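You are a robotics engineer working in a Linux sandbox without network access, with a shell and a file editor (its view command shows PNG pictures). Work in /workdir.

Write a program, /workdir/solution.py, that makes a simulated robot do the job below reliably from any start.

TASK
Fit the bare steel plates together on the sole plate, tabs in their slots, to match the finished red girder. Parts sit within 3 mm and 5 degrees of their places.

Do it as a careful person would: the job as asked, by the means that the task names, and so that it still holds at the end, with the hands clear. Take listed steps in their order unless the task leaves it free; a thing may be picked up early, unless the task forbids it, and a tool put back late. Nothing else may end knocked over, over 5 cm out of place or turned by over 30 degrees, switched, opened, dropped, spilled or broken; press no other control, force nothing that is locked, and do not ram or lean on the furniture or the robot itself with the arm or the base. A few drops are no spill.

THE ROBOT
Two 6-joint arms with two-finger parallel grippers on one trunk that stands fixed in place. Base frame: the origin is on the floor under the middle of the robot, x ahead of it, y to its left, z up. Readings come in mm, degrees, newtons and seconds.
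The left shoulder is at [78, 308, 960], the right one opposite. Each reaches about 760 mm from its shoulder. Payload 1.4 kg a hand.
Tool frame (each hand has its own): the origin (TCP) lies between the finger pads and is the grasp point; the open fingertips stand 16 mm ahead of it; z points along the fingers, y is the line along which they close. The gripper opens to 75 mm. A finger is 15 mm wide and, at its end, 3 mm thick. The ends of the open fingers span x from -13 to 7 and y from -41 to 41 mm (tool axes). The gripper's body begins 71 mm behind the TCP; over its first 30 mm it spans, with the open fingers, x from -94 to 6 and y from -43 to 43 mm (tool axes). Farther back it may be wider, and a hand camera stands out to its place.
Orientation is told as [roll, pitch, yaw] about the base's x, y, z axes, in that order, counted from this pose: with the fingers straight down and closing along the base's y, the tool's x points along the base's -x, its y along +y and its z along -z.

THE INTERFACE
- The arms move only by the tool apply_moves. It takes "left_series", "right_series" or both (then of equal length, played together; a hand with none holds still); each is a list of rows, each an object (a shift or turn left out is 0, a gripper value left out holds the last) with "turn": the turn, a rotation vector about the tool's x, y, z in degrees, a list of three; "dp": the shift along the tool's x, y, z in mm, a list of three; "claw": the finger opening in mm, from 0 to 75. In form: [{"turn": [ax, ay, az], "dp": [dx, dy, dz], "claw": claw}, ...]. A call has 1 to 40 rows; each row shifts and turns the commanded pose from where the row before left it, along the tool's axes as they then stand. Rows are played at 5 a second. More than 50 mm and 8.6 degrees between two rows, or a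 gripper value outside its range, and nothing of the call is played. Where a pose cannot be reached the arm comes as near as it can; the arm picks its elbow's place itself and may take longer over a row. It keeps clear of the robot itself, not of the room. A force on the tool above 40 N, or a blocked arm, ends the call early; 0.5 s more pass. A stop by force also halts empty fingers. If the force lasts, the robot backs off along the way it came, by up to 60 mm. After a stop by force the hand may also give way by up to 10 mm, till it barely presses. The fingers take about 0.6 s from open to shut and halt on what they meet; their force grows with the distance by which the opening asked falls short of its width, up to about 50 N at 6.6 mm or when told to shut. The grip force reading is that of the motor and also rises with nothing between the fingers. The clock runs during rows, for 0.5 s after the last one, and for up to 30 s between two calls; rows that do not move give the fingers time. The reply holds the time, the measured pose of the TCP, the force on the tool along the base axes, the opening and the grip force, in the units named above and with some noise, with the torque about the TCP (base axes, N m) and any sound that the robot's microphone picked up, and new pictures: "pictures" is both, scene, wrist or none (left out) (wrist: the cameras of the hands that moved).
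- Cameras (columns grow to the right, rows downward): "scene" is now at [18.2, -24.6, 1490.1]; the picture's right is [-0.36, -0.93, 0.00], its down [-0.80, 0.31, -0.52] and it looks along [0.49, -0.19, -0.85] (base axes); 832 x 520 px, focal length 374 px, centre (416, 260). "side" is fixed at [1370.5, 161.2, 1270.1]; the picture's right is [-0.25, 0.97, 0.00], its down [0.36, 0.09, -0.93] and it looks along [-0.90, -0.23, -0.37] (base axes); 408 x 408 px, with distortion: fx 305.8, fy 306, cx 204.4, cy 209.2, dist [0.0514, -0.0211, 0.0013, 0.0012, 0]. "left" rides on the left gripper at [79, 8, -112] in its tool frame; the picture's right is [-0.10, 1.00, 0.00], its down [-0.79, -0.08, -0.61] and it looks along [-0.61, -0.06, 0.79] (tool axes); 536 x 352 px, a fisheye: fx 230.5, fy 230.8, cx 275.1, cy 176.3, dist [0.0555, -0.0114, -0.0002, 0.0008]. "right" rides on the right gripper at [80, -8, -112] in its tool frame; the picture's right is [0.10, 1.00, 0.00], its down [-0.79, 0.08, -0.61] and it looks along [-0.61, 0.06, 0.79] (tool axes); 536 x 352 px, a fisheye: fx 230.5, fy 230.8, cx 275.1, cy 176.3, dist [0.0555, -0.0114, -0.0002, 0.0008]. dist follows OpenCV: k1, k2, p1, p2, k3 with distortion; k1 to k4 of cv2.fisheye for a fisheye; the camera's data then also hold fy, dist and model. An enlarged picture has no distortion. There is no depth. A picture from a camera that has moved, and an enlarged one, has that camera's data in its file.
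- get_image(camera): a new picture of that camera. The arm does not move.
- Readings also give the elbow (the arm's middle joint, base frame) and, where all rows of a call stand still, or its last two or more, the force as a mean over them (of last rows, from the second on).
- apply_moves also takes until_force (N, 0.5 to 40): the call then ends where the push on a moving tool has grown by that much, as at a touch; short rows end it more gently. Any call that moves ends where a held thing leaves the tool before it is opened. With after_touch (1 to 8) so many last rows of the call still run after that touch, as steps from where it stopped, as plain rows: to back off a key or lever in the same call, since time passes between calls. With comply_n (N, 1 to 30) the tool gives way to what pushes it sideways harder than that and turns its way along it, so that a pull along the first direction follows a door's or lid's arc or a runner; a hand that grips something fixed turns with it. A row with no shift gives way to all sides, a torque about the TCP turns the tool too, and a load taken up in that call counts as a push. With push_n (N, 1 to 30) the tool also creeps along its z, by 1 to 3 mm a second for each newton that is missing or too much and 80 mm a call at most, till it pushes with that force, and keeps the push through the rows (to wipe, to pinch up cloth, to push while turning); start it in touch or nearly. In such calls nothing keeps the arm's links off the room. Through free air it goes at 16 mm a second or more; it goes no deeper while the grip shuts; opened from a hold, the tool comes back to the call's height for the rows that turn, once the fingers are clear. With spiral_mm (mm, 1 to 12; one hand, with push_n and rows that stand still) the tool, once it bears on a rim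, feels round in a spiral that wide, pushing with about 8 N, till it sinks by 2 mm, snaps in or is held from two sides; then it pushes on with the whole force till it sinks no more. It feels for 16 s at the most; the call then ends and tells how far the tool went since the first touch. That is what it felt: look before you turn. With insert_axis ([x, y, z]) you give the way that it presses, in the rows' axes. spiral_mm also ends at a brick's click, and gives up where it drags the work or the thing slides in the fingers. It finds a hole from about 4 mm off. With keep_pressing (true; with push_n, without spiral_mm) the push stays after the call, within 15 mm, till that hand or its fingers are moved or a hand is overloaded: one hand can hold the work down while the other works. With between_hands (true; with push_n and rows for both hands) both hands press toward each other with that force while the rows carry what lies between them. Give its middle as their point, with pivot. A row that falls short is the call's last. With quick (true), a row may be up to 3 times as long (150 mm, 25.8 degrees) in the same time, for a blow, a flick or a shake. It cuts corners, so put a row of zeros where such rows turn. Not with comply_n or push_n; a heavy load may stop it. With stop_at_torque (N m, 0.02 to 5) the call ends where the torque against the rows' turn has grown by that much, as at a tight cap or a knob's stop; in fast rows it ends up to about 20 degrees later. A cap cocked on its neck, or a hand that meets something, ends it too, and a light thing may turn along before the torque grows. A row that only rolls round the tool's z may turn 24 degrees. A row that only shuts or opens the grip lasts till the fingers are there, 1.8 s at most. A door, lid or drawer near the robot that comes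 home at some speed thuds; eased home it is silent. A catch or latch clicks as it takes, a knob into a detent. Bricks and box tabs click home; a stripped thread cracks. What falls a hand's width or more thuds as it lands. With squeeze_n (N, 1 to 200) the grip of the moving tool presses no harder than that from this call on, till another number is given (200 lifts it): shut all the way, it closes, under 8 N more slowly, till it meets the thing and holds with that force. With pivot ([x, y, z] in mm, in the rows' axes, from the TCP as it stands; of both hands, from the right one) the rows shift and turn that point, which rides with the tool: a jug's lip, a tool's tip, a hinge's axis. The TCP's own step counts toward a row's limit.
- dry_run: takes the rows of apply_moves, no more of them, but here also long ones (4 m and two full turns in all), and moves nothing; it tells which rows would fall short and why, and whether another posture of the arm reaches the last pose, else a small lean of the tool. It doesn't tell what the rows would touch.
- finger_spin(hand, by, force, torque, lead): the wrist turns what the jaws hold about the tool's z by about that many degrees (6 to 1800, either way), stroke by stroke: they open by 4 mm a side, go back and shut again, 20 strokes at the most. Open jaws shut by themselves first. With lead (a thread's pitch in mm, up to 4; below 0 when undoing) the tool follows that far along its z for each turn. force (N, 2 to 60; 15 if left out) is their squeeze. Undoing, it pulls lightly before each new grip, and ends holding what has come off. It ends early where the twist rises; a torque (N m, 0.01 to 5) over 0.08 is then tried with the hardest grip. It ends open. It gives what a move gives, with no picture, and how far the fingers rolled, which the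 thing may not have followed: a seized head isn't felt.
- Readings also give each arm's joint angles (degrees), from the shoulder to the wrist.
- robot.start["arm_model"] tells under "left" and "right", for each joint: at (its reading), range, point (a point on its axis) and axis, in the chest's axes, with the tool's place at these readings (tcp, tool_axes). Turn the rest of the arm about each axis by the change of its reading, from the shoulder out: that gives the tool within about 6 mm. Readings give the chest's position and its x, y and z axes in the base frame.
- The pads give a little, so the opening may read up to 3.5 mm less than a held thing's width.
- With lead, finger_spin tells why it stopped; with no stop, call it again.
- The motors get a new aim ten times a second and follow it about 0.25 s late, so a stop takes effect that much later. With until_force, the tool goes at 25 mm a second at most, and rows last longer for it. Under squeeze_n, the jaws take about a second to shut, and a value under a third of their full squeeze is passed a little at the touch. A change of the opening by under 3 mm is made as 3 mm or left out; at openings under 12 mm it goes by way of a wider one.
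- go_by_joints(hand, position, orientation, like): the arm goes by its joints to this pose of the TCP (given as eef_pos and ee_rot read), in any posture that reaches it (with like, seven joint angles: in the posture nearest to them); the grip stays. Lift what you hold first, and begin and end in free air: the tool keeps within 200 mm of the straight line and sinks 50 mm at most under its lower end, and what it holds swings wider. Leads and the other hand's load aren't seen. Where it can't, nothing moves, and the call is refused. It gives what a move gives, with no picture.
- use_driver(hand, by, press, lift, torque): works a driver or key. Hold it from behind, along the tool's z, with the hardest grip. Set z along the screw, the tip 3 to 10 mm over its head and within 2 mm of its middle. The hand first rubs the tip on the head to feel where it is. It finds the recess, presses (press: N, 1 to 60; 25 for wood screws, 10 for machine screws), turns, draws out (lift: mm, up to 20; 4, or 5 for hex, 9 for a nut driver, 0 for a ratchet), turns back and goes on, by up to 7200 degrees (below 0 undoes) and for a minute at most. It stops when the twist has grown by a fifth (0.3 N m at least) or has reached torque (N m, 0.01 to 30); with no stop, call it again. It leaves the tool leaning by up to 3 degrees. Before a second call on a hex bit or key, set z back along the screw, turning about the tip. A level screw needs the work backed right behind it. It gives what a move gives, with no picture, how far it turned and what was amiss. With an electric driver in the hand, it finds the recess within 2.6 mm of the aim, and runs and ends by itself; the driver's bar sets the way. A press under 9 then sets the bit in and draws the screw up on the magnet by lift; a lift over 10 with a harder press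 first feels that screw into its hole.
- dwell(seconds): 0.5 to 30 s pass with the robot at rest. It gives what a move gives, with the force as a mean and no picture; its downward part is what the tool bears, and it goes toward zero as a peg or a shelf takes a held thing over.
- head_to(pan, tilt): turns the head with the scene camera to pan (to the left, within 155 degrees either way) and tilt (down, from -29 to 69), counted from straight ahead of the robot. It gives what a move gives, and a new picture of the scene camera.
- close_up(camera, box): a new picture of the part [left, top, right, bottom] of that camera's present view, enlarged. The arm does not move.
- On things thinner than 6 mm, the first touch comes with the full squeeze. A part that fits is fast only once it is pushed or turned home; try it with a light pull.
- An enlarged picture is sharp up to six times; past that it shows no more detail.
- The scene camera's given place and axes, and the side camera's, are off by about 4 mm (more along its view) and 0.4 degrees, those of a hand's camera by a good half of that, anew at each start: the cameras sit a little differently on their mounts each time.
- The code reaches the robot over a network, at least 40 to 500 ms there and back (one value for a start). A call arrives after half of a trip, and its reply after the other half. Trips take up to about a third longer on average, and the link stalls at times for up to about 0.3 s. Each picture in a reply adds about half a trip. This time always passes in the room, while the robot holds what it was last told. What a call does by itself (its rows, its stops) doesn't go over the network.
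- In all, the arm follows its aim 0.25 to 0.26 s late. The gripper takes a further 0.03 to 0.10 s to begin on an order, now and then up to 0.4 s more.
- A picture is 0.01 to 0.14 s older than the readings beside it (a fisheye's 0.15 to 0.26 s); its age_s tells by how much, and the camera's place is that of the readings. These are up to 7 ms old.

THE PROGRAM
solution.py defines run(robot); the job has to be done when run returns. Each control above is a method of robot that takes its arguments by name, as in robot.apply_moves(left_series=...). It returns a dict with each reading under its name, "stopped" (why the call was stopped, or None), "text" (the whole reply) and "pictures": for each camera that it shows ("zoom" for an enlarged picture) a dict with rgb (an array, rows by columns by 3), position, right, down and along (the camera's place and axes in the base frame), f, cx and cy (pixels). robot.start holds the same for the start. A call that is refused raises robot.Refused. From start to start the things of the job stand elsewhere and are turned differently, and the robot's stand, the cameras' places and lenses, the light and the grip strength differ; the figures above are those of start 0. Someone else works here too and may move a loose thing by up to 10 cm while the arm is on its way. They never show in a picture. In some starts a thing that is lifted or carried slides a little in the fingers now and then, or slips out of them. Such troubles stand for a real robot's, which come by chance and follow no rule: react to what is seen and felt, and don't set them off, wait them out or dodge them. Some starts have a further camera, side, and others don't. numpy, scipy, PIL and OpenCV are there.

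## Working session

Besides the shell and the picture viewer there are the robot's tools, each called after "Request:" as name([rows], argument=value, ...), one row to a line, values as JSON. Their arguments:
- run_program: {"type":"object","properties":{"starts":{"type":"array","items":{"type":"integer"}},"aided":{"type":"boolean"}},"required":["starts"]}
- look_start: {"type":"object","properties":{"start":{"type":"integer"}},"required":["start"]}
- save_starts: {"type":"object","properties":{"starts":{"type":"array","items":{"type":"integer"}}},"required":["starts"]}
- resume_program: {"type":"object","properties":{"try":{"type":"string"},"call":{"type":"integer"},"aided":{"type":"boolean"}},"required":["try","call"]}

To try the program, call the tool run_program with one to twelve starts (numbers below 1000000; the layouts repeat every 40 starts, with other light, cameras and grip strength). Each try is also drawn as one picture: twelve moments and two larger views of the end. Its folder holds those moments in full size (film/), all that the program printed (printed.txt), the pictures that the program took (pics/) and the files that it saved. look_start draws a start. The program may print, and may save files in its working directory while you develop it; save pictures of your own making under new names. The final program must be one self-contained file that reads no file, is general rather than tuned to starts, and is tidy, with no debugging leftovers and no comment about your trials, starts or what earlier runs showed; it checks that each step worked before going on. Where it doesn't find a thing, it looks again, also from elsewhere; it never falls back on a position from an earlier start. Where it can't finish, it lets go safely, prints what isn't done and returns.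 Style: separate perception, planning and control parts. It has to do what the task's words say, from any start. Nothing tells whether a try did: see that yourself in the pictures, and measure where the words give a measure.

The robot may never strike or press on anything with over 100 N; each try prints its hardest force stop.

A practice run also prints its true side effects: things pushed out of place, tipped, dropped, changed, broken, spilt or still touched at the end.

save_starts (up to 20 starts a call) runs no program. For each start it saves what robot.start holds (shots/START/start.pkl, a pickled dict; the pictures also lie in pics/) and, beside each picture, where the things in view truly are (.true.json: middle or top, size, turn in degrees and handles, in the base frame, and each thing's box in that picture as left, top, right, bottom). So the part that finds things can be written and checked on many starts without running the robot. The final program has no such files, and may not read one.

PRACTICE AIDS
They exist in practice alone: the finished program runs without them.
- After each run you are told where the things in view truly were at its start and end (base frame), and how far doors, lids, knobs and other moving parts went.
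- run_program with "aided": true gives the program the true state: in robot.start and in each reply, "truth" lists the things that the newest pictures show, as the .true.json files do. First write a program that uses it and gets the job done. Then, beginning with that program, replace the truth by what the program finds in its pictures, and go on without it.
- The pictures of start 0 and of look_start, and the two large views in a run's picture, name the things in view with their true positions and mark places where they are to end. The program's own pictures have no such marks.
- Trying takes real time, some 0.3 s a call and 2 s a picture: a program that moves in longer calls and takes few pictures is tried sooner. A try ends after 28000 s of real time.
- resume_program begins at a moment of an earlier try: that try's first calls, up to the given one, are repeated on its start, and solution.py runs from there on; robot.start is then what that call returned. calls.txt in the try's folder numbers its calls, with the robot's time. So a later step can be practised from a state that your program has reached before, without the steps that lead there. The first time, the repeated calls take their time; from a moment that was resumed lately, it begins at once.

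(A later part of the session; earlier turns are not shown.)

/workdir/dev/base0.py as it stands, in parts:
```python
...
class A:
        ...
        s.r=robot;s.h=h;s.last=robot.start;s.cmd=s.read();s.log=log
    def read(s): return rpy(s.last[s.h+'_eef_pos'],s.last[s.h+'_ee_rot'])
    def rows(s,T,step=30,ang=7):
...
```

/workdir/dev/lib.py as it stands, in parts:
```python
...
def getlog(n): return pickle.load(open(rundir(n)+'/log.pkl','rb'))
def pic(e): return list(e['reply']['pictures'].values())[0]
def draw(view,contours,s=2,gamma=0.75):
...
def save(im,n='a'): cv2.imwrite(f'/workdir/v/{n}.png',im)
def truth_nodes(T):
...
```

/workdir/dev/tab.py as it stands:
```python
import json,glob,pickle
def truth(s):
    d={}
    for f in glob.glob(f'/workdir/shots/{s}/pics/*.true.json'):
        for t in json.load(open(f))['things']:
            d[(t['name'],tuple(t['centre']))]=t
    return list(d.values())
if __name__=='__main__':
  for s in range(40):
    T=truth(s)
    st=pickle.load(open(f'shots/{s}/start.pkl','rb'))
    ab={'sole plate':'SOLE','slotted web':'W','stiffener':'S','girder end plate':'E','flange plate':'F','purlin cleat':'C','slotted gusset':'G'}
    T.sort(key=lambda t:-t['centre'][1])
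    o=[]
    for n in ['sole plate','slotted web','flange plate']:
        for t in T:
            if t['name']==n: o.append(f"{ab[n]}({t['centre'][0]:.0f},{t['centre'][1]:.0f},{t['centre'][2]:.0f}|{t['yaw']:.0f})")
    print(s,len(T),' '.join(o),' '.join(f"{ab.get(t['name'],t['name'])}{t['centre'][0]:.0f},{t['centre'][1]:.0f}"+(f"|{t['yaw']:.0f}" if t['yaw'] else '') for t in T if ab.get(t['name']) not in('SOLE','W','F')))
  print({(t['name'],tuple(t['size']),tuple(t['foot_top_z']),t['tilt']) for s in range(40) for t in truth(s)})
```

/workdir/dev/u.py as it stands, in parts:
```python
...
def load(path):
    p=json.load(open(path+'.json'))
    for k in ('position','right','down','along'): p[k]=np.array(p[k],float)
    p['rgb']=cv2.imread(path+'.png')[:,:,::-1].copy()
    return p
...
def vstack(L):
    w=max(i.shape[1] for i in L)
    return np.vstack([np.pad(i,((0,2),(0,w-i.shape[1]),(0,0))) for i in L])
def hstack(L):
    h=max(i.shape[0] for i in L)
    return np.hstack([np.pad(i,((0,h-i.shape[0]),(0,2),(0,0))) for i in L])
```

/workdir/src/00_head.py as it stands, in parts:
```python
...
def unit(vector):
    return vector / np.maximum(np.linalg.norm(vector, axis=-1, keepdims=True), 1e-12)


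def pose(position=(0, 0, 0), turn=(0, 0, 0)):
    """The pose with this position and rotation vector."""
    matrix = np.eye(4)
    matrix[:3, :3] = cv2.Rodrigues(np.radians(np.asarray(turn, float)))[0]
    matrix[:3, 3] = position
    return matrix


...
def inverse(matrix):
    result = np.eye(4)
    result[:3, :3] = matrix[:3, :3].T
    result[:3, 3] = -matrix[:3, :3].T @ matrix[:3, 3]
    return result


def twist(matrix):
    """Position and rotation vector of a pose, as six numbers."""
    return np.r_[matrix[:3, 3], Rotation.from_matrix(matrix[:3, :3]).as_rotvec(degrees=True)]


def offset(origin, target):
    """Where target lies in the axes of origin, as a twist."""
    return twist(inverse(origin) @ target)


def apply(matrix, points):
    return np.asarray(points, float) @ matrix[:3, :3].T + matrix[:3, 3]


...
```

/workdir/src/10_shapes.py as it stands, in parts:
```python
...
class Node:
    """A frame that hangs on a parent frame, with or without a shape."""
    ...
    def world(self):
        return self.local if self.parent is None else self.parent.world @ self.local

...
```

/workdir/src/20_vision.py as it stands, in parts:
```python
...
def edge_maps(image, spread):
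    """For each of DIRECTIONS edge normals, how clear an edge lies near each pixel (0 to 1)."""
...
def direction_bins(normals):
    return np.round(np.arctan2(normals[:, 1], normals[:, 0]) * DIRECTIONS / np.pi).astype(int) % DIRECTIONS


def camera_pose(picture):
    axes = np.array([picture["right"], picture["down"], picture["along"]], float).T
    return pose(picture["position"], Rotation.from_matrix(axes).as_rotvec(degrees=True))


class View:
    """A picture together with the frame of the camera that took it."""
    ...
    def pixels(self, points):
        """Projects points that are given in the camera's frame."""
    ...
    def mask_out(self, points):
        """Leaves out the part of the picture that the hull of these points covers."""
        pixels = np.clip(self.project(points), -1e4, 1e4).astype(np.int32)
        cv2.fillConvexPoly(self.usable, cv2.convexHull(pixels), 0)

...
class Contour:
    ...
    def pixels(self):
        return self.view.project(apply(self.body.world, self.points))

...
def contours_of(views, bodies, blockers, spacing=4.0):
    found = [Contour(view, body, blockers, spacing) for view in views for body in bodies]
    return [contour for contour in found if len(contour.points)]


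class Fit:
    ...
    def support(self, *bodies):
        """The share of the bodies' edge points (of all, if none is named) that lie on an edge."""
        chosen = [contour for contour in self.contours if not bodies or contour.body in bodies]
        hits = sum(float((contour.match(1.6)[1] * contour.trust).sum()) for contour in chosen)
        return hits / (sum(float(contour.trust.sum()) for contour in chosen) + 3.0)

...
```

View /workdir/v/a.png

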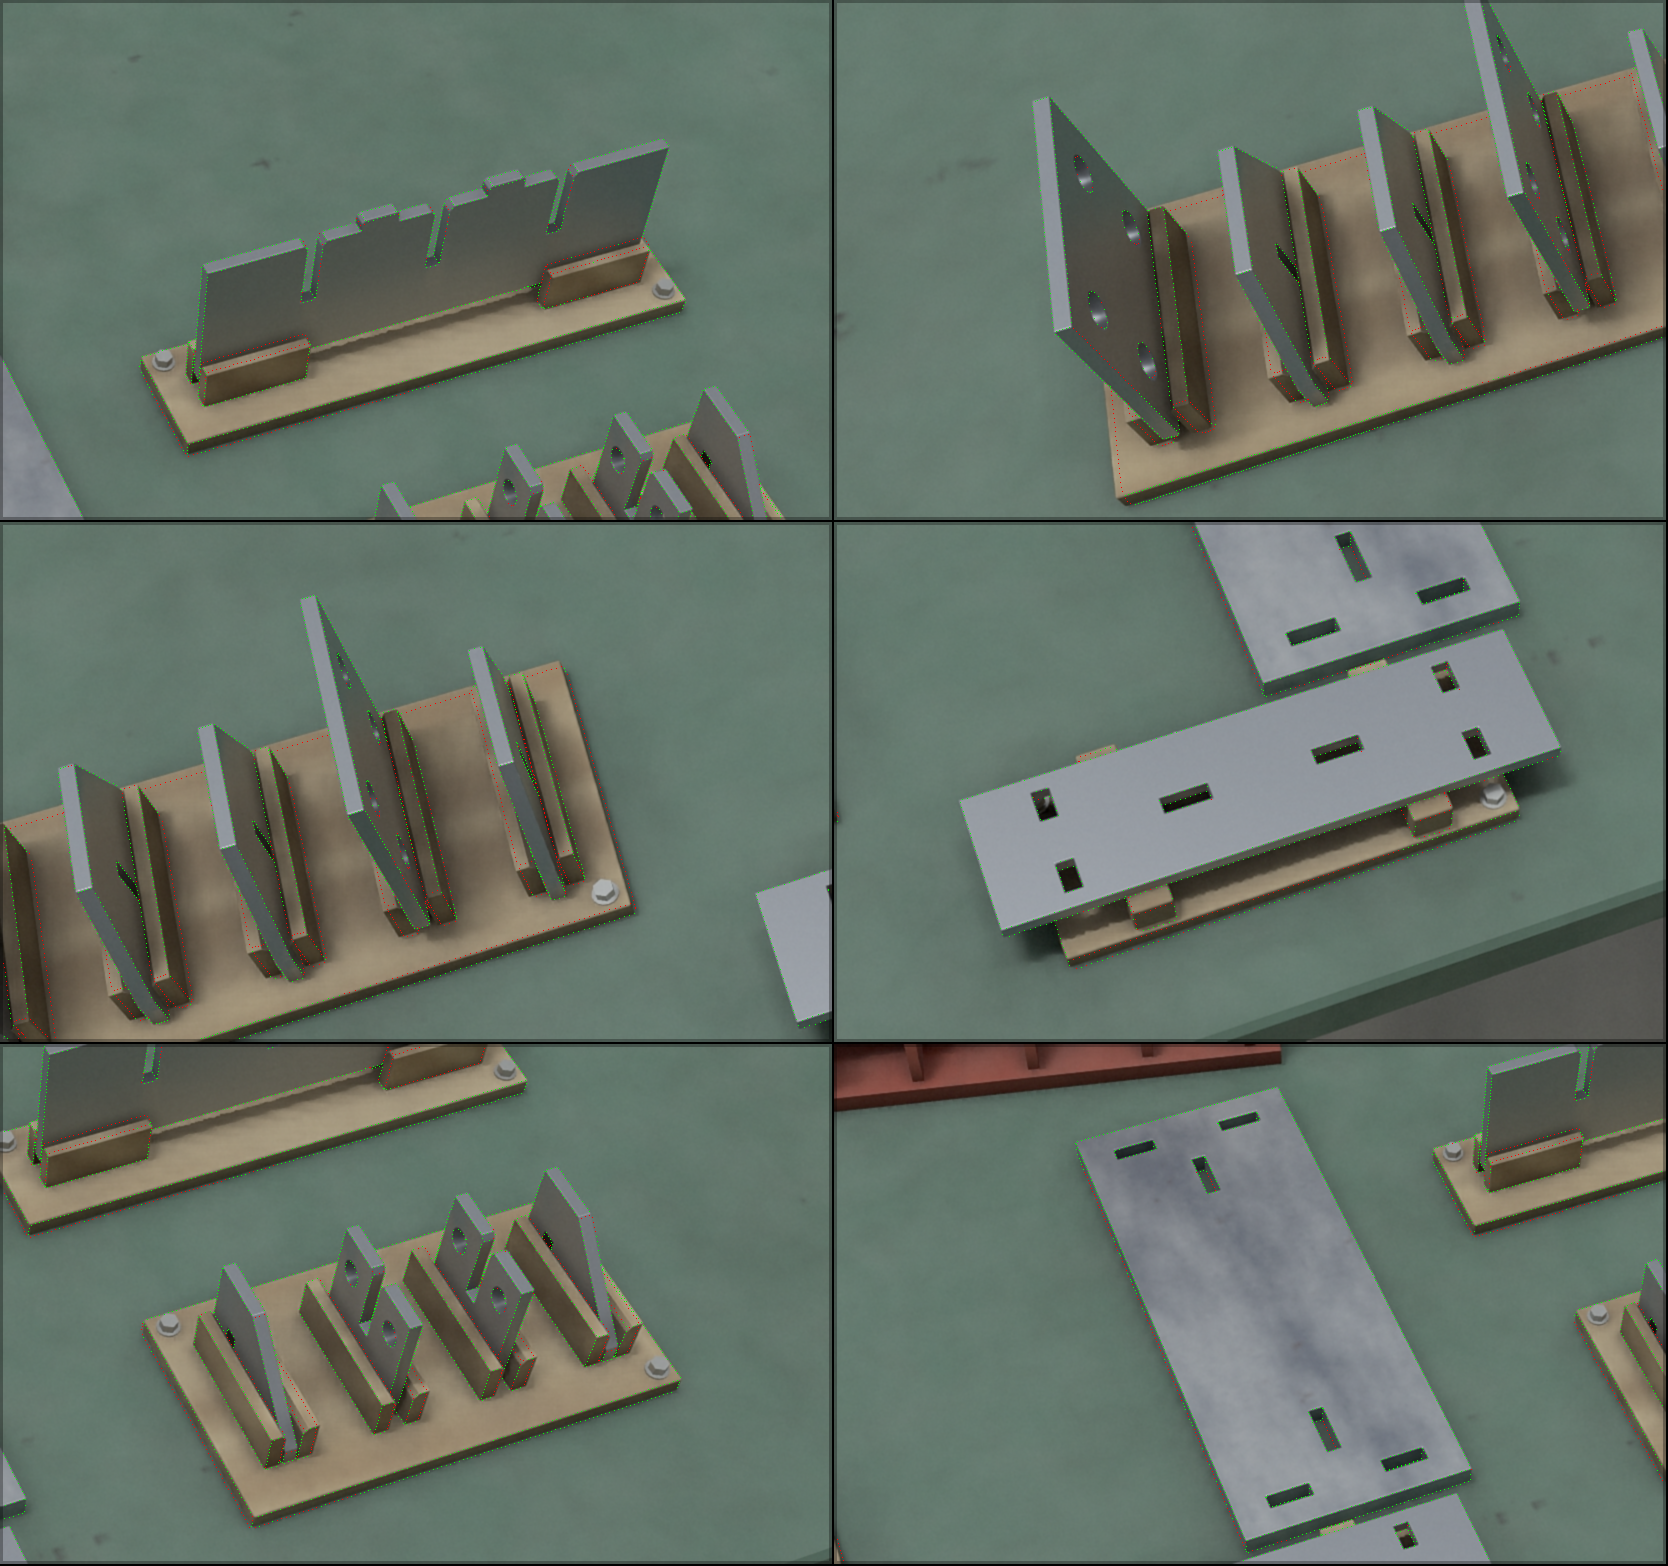

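```bash
cd /workdir/dev; cat > f2.py <<'E'
from lib import *
from tab import truth
N=truth_nodes(truth(0))
R='/workdir/runs/004_start0/pics/'
P=[load(R+f'00{i}_zoom') for i in range(1,7)]
c0=camera_pose(P[0]); cam=Node(None,c0@pose([-3.11,-2.18,-8.72],[-0.26,-0.04,-0.15]))
V=[View(p,cam) for p in P]
B=[n for n in N[:-4] if n.shape is not SOLE]
for k in (1,0.995,0.99,1.0,1.005,1.01,1.015):
    for v,p in zip(V,P): v.focal=np.array([p['f']]*2)*k
    F=Fit(V,B,N,{cam:[8,8,8,1,1,1]},(8,6,4,2)); print(k,offset(c0,cam.local),round(F.support(),3))
E
python3 f2.py
cat > f3.py <<'E'
from lib import *
from tab import truth
L=getlog(5); N=truth_nodes(truth(1))
def rd(r,h): return pose(r[h+'_eef_pos'],Rotation.from_euler('xyz',r[h+'_ee_rot'],degrees=True).as_rotvec(degrees=True))@FINGERS_DOWN
st=L[0]['reply']; mount=inverse(rd(st,'right'))@camera_pose(st['pictures']['right']); print(twist(mount))
def swing(view,C,span=7,step=.7):
    M=edge_maps(view.image,2)
    P=np.vstack([apply(inverse(view.camera.world)@c.body.world,c.points) for c in C]); b=direction_bins(np.vstack([c.normals for c in C]))
    g=np.arange(-span,span+.1,step); T=np.array(list(itertools.product(g,g,g[::2])))
    Rm=Rotation.from_rotvec(T,degrees=True).as_matrix().astype(np.float32)
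    px=np.clip(np.round(view.pixels(P.astype(np.float32)@Rm)),0,view.size-1).astype(int)
    s=M[b,px[...,1],px[...,0]].mean(1); return T[s.argmax()],s.max(),s.mean()
E=np.eye(4); ims=[]
for i in [0,7,11,12,15,16]+list(range(18,74,1))+[103,104]:
    e=L[i]; p=e['reply']['pictures'].get('right') or pic(e)
    read=camera_pose(p)@inverse(mount)
    hand=Node(None,read@E); cam=Node(None,mount,hand); v=View(p,cam)
    v.mask_out(apply(hand.world,[(7,-7,16),(7,7,16),(0,-35,-60),(0,35,-60)])); v.mask_out(apply(hand.world,[(0,-50,-60),(0,50,-60),(0,-50,-140),(0,50,-140)]))
    t=time.time()
    if i in (0,7,11,15,103):
        w,a,b=swing(v,contours_of([v],N,N,10)); cam2=cam.world@pose(turn=w); hand.local=cam2@inverse(mount); print(w,a,b)
    F=Fit([v],N,N,{hand:[8,8,8,3,3,3]},(6,4,2)); F=Fit([v],N[:-4],N,{hand:[8,8,8,3,3,3]},(3,2))
    E=inverse(read)@hand.local
    if i<46 or i>100: print(i,'read',read[:3,3],'d',hand.local[:3,3]-read[:3,3],twist(hand.local@inverse(read))[3:],round(F.support(),2),round(time.time()-t,1))
    if i in(11,15): ims.append(draw(v,F.contours))
save(vstack(ims))
E
python3 f3.py
```

```text
1 [-5.14  1.92 -5.17 -0.03  0.1  -0.25] 0.725
0.995 [-4.7   1.41 -0.96 -0.06  0.07 -0.24] 0.719
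0.99 [-4.47  0.86  3.21 -0.1   0.05 -0.24] 0.706
1.0 [-5.14  1.93 -5.16 -0.03  0.1  -0.25] 0.725
1.005 [-5.51  2.45 -9.4   0.01  0.13 -0.25] 0.728
1.01 [ -6.08   2.97 -13.61   0.04   0.16  -0.25] 0.727
1.015 [ -6.57   3.53 -17.79   0.08   0.19  -0.25] 0.718
[  79.22   -7.95 -112.71  -30.57  -27.64   81.12]
[ 0.7  1.4 -1.4] 0.65634304 0.2672873
0 read [271.6 -31.9 981.2] d [-1.39 -1.42 -2.86] [0.95 0.17 2.02] 0.67 0.9
[-0.7  0.   0. ] 0.7551197 0.25816393
7 read [399.07  15.09 904.92] d [ 2.8  -2.14 -2.22] [1.16 0.18 1.9 ] 0.71 0.6
[ 0.7 -0.7  0. ] 0.7956467 0.26053524
11 read [399.43  16.87 832.75] d [ 2.32 -4.01 -2.28] [0.96 0.45 1.86] 0.72 0.5
12 read [399.4   16.76 832.73] d [ 1.53 -4.74 -3.09] [1.16 0.35 1.91] 0.74 0.1
[0. 0. 0.] 0.863685 0.30054718
15 read [398.71  16.14 827.45] d [ 3.17  0.88 -3.99] [1.03 0.02 1.79] 0.82 0.2
16 read [399.52  15.72 828.45] d [ 2.49  1.47 -5.17] [0.54 0.27 1.62] 0.82 0.1
18 read [398.84  15.6  828.21] d [ 2.95  1.27 -4.15] [ 0.95 -0.02  1.96] 0.81 0.1
19 read [399.74  15.67 828.62] d [ 2.58  1.62 -3.96] [ 1.   -0.05  2.04] 0.8 0.1
20 read [401.99  15.89 830.39] d [ 1.62  2.66 -3.66] [ 1.02 -0.03  2.03] 0.81 0.1
21 read [402.55  16.6  831.64] d [ 1.57  2.13 -4.2 ] [ 0.97 -0.01  2.09] 0.82 0.1
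22 read [404.33  17.79 832.43] d [ 1.48  2.13 -4.14] [0.92 0.01 2.15] 0.82 0.1
23 read [404.16  17.83 832.19] d [ 1.97  2.29 -3.7 ] [ 1.04 -0.08  2.13] 0.82 0.1
24 read [404.92  17.92 831.81] d [ 1.8   2.31 -3.65] [ 1.06 -0.07  2.16] 0.8 0.1
25 read [406.99  16.8  832.66] d [ 1.04  3.21 -3.74] [ 1.01 -0.03  2.16] 0.81 0.1
26 read [406.96  17.11 833.14] d [ 1.79  2.16 -3.94] [ 0.96 -0.07  2.11] 0.81 0.1
27 read [404.7   16.1  830.98] d [ 3.34  2.48 -3.13] [ 1.11 -0.18  2.04] 0.81 0.1
28 read [403.34  15.62 829.77] d [ 3.44  1.66 -3.87] [ 1.12 -0.06  1.92] 0.82 0.1
29 read [403.29  15.74 830.05] d [ 3.08  1.3  -3.97] [ 1.   -0.09  1.97] 0.81 0.1
30 read [402.76  15.85 829.19] d [ 3.14  0.85 -4.1 ] [ 0.98 -0.02  1.92] 0.81 0.1
31 read [401.92  14.9  828.7 ] d [ 3.4   1.36 -4.04] [0.99 0.02 1.91] 0.81 0.1
32 read [399.92  15.76 828.02] d [ 3.74  0.91 -4.12] [ 1.03 -0.01  1.88] 0.82 0.1
33 read [399.54  14.56 828.22] d [ 3.07  1.37 -4.03] [0.99 0.03 1.94] 0.8 0.1
34 read [397.88  14.8  828.32] d [ 3.85  0.32 -3.94] [ 1.04 -0.02  1.9 ] 0.8 0.1
35 read [396.56  15.44 827.81] d [ 3.74  0.45 -4.  ] [ 1.03 -0.09  1.92] 0.8 0.1
36 read [395.84  15.89 827.24] d [ 3.52  0.75 -3.91] [1.03 0.   1.86] 0.79 0.1
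37 read [395.58  15.93 827.1 ] d [ 3.26  0.87 -4.07] [0.98 0.01 1.9 ] 0.8 0.1
38 read [394.46  16.64 827.37] d [ 3.24  0.62 -4.12] [ 0.98 -0.01  1.93] 0.78 0.1
39 read [393.62  15.88 827.93] d [ 3.49  0.82 -4.44] [1.01 0.03 1.9 ] 0.8 0.1
40 read [393.59  15.86 827.92] d [ 3.26  0.67 -4.29] [ 1.02 -0.    1.9 ] 0.81 0.1
41 read [394.21  15.1  827.57] d [ 2.6   1.5  -3.89] [ 1.05 -0.05  1.97] 0.8 0.1
42 read [395.25  15.86 828.67] d [ 2.64  1.8  -3.85] [ 0.99 -0.02  2.  ] 0.79 0.1
43 read [396.59  16.68 830.87] d [ 2.18  1.76 -3.78] [ 0.99 -0.03  2.09] 0.79 0.1
44 read [398.03  17.21 833.32] d [ 1.41  1.81 -4.96] [ 1.02 -0.01  2.1 ] 0.8 0.1
45 read [399.1   17.44 832.94] d [ 1.14  2.24 -3.32] [ 1.11 -0.03  2.1 ] 0.79 0.1
[0. 0. 0.] 0.8720308 0.30219698
103 read [398.49  17.15 828.97] d [ 2.18  1.51 -0.58] [ 0.73 -1.25  2.15] 0.87 0.3
104 read [398.48  17.14 828.85] d [ 1.68  1.48 -0.73] [ 0.59 -1.47  2.14] 0.78 0.1
```

View /workdir/v/a.png

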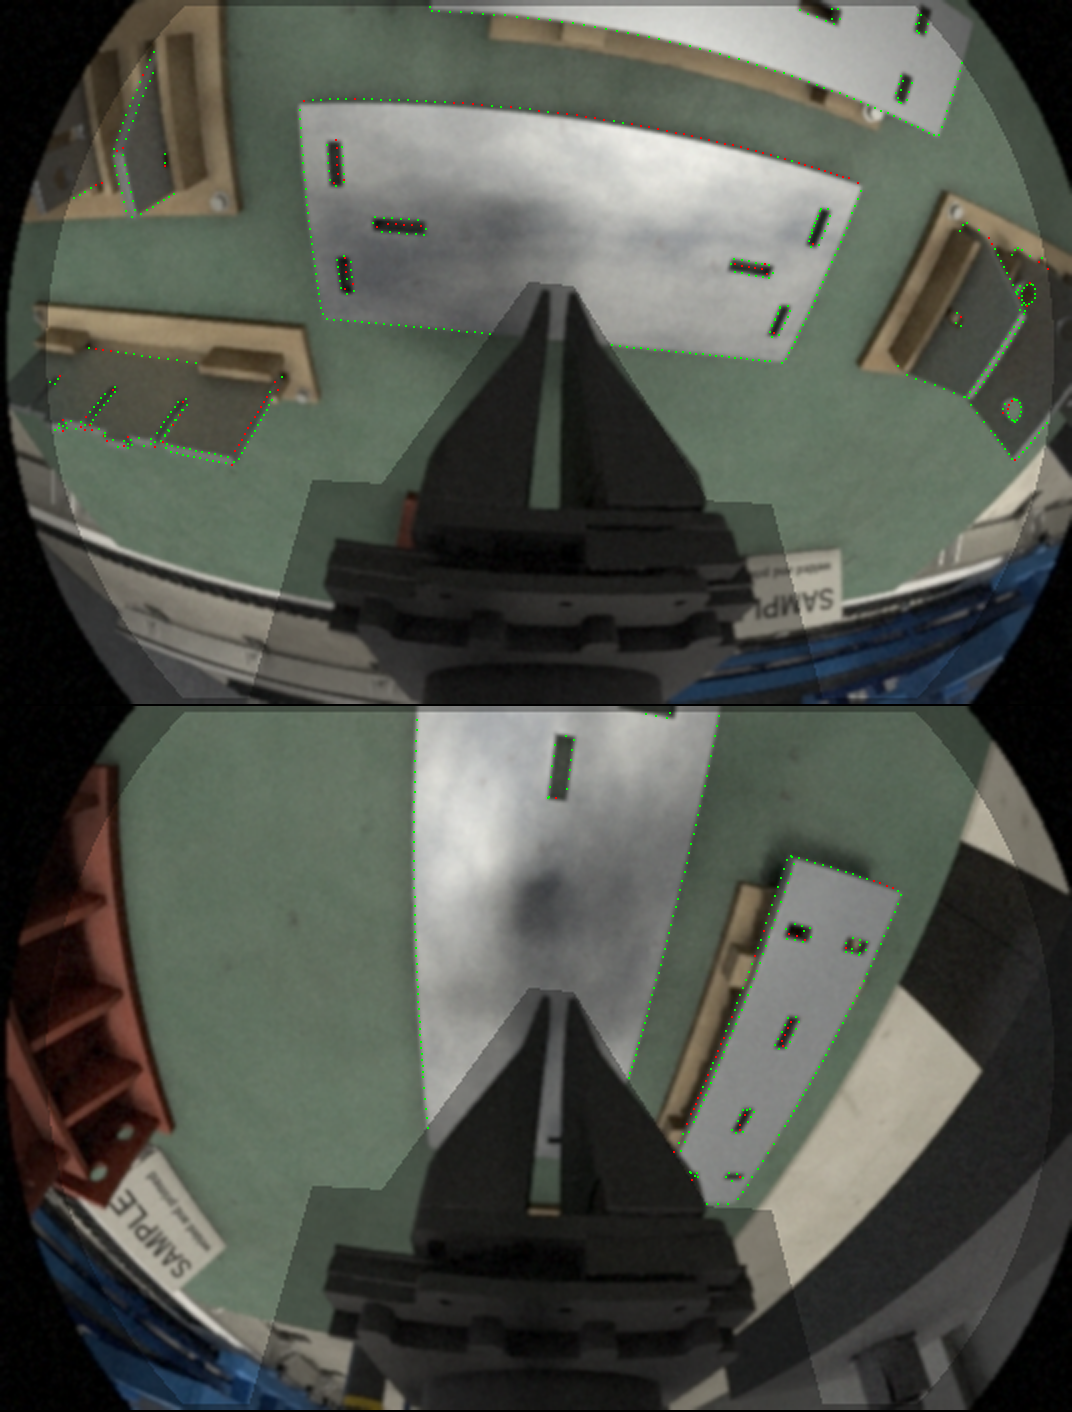

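```bash
cd /workdir/dev; cat >> lib.py <<'E'
def rd(r,h): return pose(r[h+'_eef_pos'],Rotation.from_euler('xyz',r[h+'_ee_rot'],degrees=True).as_rotvec(degrees=True))@FINGERS_DOWN
def shot(s): return pickle.load(open(f'/workdir/shots/{s}/start.pkl','rb'))
E
cat > f4.py <<'E'
from lib import *
ims=[];sc=[]
for s in range(40):
    st=shot(s)
    if s<12:
      for h in ['left','right'][s%2:][:1]:
        p=st['pictures'][h]; m=inverse(rd(st,h))@camera_pose(p)
        print(s,h,twist(m),p['f'],p['fy'],p['cx'],p['cy'],p['dist']*100,p['rgb'].shape,st['pictures']['scene']['f'],st['pictures']['scene']['position'],st['head pan, tilt'])
    if s<16: sc.append(cv2.resize(st['pictures']['scene']['rgb'][:,:,::-1],None,fx=.48,fy=.48,interpolation=cv2.INTER_AREA))
    ims.append(st['pictures']['right']['rgb'].astype(float))
a=np.array(ims)
m=np.hstack([(255*(x/255)**.6)[:,:,::-1] for x in (a.mean(0),a.max(0))]).astype(np.uint8)
save(vstack([hstack(sc[i:i+4]) for i in range(0,16,4)]+[cv2.resize(m,None,fx=1.5,fy=1.5)]))
E
python3 f4.py
```

```text
0 left [  79.09    7.35 -112.31  -28.38  -31.32   91.89] 230.5 230.8 275.1 176.3 [ 5.55 -1.14 -0.02  0.08] (352, 536, 3) 373.7 [  18.2  -24.6 1490.1] [-21.0, 58.7]
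1 right [  79.22   -7.95 -112.71  -30.57  -27.64   81.12] 230.5 230.8 275.1 176.3 [ 5.55 -1.14 -0.02  0.08] (352, 536, 3) 381.9 [  17.4    6.2 1485. ] [5.5, 63.1]
2 left [  78.79    7.58 -112.66  -28.3   -31.41   91.68] 230.5 230.8 275.1 176.3 [ 5.55 -1.14 -0.02  0.08] (352, 536, 3) 406.1 [  27.3   -5.1 1495.4] [-3.9, 54.4]
3 right [  80.     -7.58 -112.62  -30.59  -27.8    81.12] 230.5 230.8 275.1 176.3 [ 5.55 -1.14 -0.02  0.08] (352, 536, 3) 379.1 [  36.1    4.7 1508.2] [3.3, 44.9]
4 left [  80.07    7.85 -112.26  -28.4   -31.44   91.75] 230.5 230.8 275.1 176.3 [ 5.55 -1.14 -0.02  0.08] (352, 536, 3) 356.8 [  14.6  -14.4 1483.8] [-13.4, 64.1]
5 right [  79.32   -8.05 -112.15  -30.62  -27.57   80.98] 230.5 230.8 275.1 176.3 [ 5.55 -1.14 -0.02  0.08] (352, 536, 3) 358.7 [  29.5    7.8 1498.4] [5.9, 52.0]
6 left [  80.09    7.61 -112.28  -28.6   -31.44   91.93] 230.5 230.8 275.1 176.3 [ 5.55 -1.14 -0.02  0.08] (352, 536, 3) 396.3 [  22.3   -3.  1489.6] [-2.5, 59.0]
7 right [  78.99   -7.21 -112.56  -30.57  -27.68   81.07] 230.5 230.8 275.1 176.3 [ 5.55 -1.14 -0.02  0.08] (352, 536, 3) 388.3 [  27.6   -8.7 1496.1] [-6.8, 53.8]
8 left [  80.28    7.93 -112.22  -28.43  -31.35   91.81] 230.5 230.8 275.1 176.3 [ 5.55 -1.14 -0.02  0.08] (352, 536, 3) 324.5 [  28.5   16.3 1499.1] [12.3, 51.6]
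9 right [  79.62   -7.96 -112.54  -30.64  -27.69   81.05] 230.5 230.8 275.1 176.3 [ 5.55 -1.14 -0.02  0.08] (352, 536, 3) 354.0 [  24.1   16.  1493.5] [12.9, 55.9]
10 left [  79.2     7.28 -112.33  -28.56  -31.31   91.81] 230.5 230.8 275.1 176.3 [ 5.55 -1.14 -0.02  0.08] (352, 536, 3) 354.1 [  24.     3.2 1491.5] [2.6, 57.5]
11 right [  79.49   -7.35 -112.75  -30.58  -27.7    81.05] 230.5 230.8 275.1 176.3 [ 5.55 -1.14 -0.02  0.08] (352, 536, 3) 327.5 [  18.3  -13.5 1487. ] [-11.8, 61.3]
```

View /workdir/v/a.png

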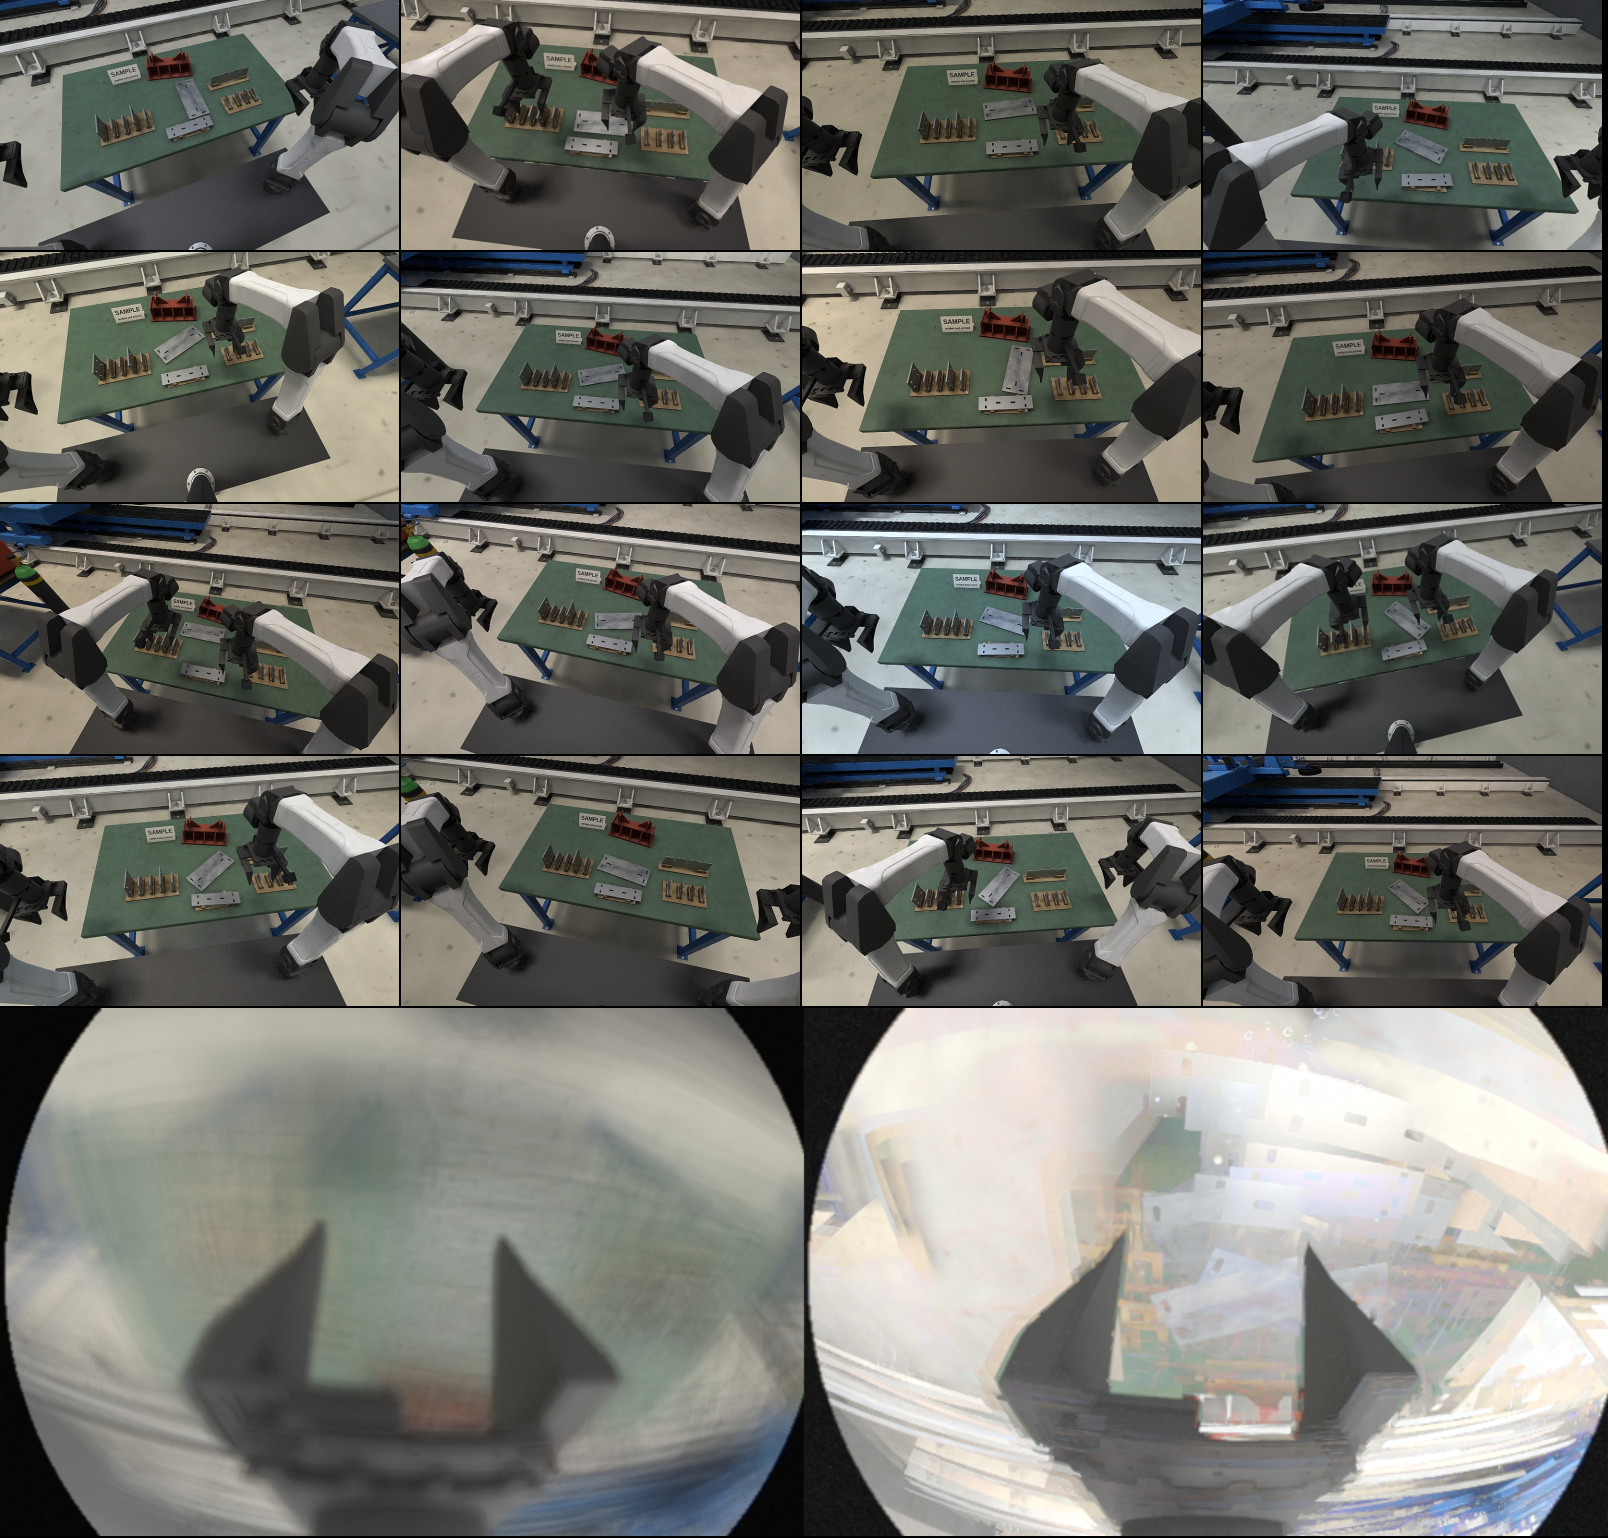

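```bash
cd /workdir/src; cat > 40_kin.py <<'E'
# ---------------------------------------------------------------------------
# Planning: kinematics
# ---------------------------------------------------------------------------

MOVING_JOINTS = [0, 1, 3, 4, 5, 6]


class Kinematics:
    """One arm: a base turn, three parallel joints, a wrist swing and a roll."""

    def __init__(self, start, side):
        model = start["arm_model"][side]
        chest = np.eye(4)
        chest[:3, :3], chest[:3, 3] = np.array(start["chest axes"]).T, start["chest position"]
        self.at = np.array(model["at"], float)[MOVING_JOINTS]
        self.limits = np.array(model["range"], float)[MOVING_JOINTS]
        self.points = apply(chest, np.array(model["point"])[MOVING_JOINTS])
        self.axes = unit(np.array(model["axis"])[MOVING_JOINTS] @ chest[:3, :3].T)
        turn = Rotation.from_matrix(np.array(model["tool_axes"]).T).as_rotvec(degrees=True)
        self.tool = chest @ pose(model["tcp"], turn)
        wrist = self.points[5] + self.axes[5] * ((self.points[4] - self.points[5]) @ self.axes[5])
        self.wrist = apply(inverse(self.tool), wrist)
        self.base = np.r_[self.points[0, :2], self.points[1, 2]]
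        self.shoulder = np.linalg.norm(self.points[1] - self.base)
        self.upper, self.fore, self.link = np.linalg.norm(np.diff([*self.points[1:4], wrist], axis=0), axis=1)
        swing_axis = np.cross(wrist - self.points[3], self.axes[1])
        self.signs = np.sign([self.axes[0, 2], 1, 1, 1, self.axes[4] @ swing_axis, self.axes[5] @ self.tool[:3, 2]])
        self.zero = self.at - self.signs * self.angles(self.tool)[0]

    def angles(self, tools):
        """Geometric joint angles with the elbow up, and the reach that is left in millimetres."""
        ahead = tools[..., :3, 2]
        wrist = tools[..., :3, 3] + tools[..., :3, :3] @ self.wrist - self.base
        radial = unit(wrist * (1, 1, 0))
        normal = np.cross(UP, radial)
        swing = (ahead * normal).sum(-1)
        link = unit(ahead - swing[..., None] * normal)
        target = wrist - self.link * link
        out, up = (target * radial).sum(-1) - self.shoulder, target[..., 2]
        span = np.hypot(out, up)
        bend = np.arccos(np.clip((span ** 2 - self.upper ** 2 - self.fore ** 2) / (2 * self.upper * self.fore), -1, 1))
        lean = np.arctan2(out, up) - np.arctan2(self.fore * np.sin(bend), self.upper + self.fore * np.cos(bend))
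        pitch = np.pi - np.arctan2((link * radial).sum(-1), -link[..., 2]) - lean - bend
        back = np.cross(normal, link)
        roll = np.arctan2(-(back * tools[..., :3, 1]).sum(-1), (back * tools[..., :3, 0]).sum(-1))
        angles = [np.arctan2(radial[..., 1], radial[..., 0]), lean, bend, pitch, np.arcsin(np.clip(swing, -1, 1)), roll]
        return np.degrees(np.stack(angles, -1)), self.upper + self.fore - span

    def joints(self, tools):
        return self.zero + self.signs * self.angles(tools)[0]

    def slack(self, tools):
        """Roughly how many millimetres the tool could still move before the arm is at a limit."""
        angles, spare = self.angles(tools)
        joints = self.zero + self.signs * angles
        room = np.minimum(joints - self.limits[:, 0], self.limits[:, 1] - joints)
        return np.minimum((room * (3, 3, 3, 2.5, 2, 3)).min(-1), spare - 4)

    def forward(self, joints):
        """The tool's pose, and its twist in tool axes for a degree of each joint."""
        moved, lines = np.eye(4), []
        for point, axis, angle in zip(self.points, self.axes, joints - self.at):
            lines.append((apply(moved, point), moved[:3, :3] @ axis))
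            moved = moved @ pose(point, axis * angle) @ pose(-point)
        tool = moved @ self.tool
        columns = [np.r_[np.radians(np.cross(axis, tool[:3, 3] - point)) @ tool[:3, :3], axis @ tool[:3, :3]]
                   for point, axis in lines]
        return tool, np.array(columns).T


E
cd ../dev; cat > k1.py <<'E'
from lib import *
L=getlog(5); st=L[0]['reply']
for h in ('left','right'):
    K=Kinematics(st,h); print(K.wrist,K.base,K.shoulder,K.upper,K.fore,K.link,K.signs,K.zero)
    for i in (4,7,14,102):
        r=L[i]['reply']; q=np.array(r[h+'_joint angles'])[MOVING_JOINTS]
        print(q,K.joints(rd(r,h))-q,offset(rd(r,h),K.forward(q)[0]),K.slack(rd(r,h)))
# reach envelope: radial tilt / roll lean
for z in (760,810,850,890,930):
    o=[]
    for tilt in (0,10,20,30,40,50):
        rs=np.arange(150,760,2.); T=np.array([pose((60+r,-300,z),(0,-tilt,0))@FINGERS_DOWN for r in rs]); ok=rs[K.slack(T)>0]; o.append(f'{ok.max():.0f}')
    o.append('| lean')
    for tilt in (0,5,10,15,20,30):
        T=np.array([pose((60+r,-300-44,z),(0,-tilt,0))@pose(turn=(0,0,90))@FINGERS_DOWN for r in rs]); ok=rs[K.slack(T)>0]; o.append(f'{ok.max():.0f}')
    print(z,*o)
E
python3 k1.py
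```

```text
[ -43.95    0.04 -166.24] [ 59.9 300.  959.9] 19.98324298005707 263.9778210380562 252.26107507897444 74.06382256467722 [-1.  1.  1.  1.  1. -1.] [ -0.     0.01  13.77 -13.77  90.     0.  ]
[-50.1   3.   97.   79.7  90.2 -50.1] [-0.01  0.09 -0.09  0.07 -0.01 -0.  ] [ 0.06 -0.1   0.02 -0.06 -0.03  0.01] 20.575897627204114
[-50.1   3.   97.   79.8  90.2 -50.1] [ 0.06  0.11 -0.12  0.04  0.06  0.06] [ 0.33 -0.22  0.07  0.02 -0.07  0.01] 20.397825252796586
[-50.1   3.   96.9  79.8  90.2 -50.1] [ 0.03  0.07 -0.02  0.01 -0.01  0.04] [ 0.18  0.08 -0.22 -0.06 -0.03  0.01] 20.46406183924617
[-50.1   3.1  96.8  79.9  90.1 -50.1] [ 0.02  0.01 -0.04 -0.06  0.01  0.03] [ 0.33 -0.28  0.11  0.08  0.05  0.01] 20.405440235638324
[ -43.98   -0.03 -166.28] [  59.9 -300.   959.9] 20.017242567346784 263.96514921481594 252.23586184363234 74.06100661910634 [ 1.  1.  1.  1. -1.  1.] [  0.     0.01  13.77 -13.77  90.01  -0.01]
[-44.2  -3.7 103.5  80.   90.6 -44.3] [ 0.07  0.01 -0.14  0.06 -0.03  0.06] [ 0.48 -0.04  0.5  -0.03  0.07  0.01] 19.86073780883366
[39.3 59.9 31.7 88.2 89.7 39.2] [-0.    0.    0.02 -0.07 -0.01 -0.11] [ 0.21 -0.05 -0.11  0.03  0.03  0.11] -0.3198908833209657
[ 46.8  58.6  51.9  69.8  90.1 -42.6] [-0.04  0.05 -0.12  0.07  0.03  0.06] [-0.13  0.36  0.19 -0.03 -0.02 -0.09] 24.12389733731618
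[ 38.9  37.3  91.1  31.8  67.4 -46.9] [-0.03 -0.04 -0.04  0.04  0.05 -0.01] [ 0.13  0.42  0.49 -0.08 -0.01  0.  ] 108.96610507351289
760 486 528 570 612 652 686 | lean 530 550 572 592 612 652
810 480 520 564 606 648 686 | lean 524 544 566 586 608 648
850 470 512 554 598 642 680 | lean 514 536 556 578 600 642
890 458 498 542 588 632 674 | lean 502 524 544 566 588 632
930 432 482 526 572 618 662 | lean 476 508 530 552 574 620
```

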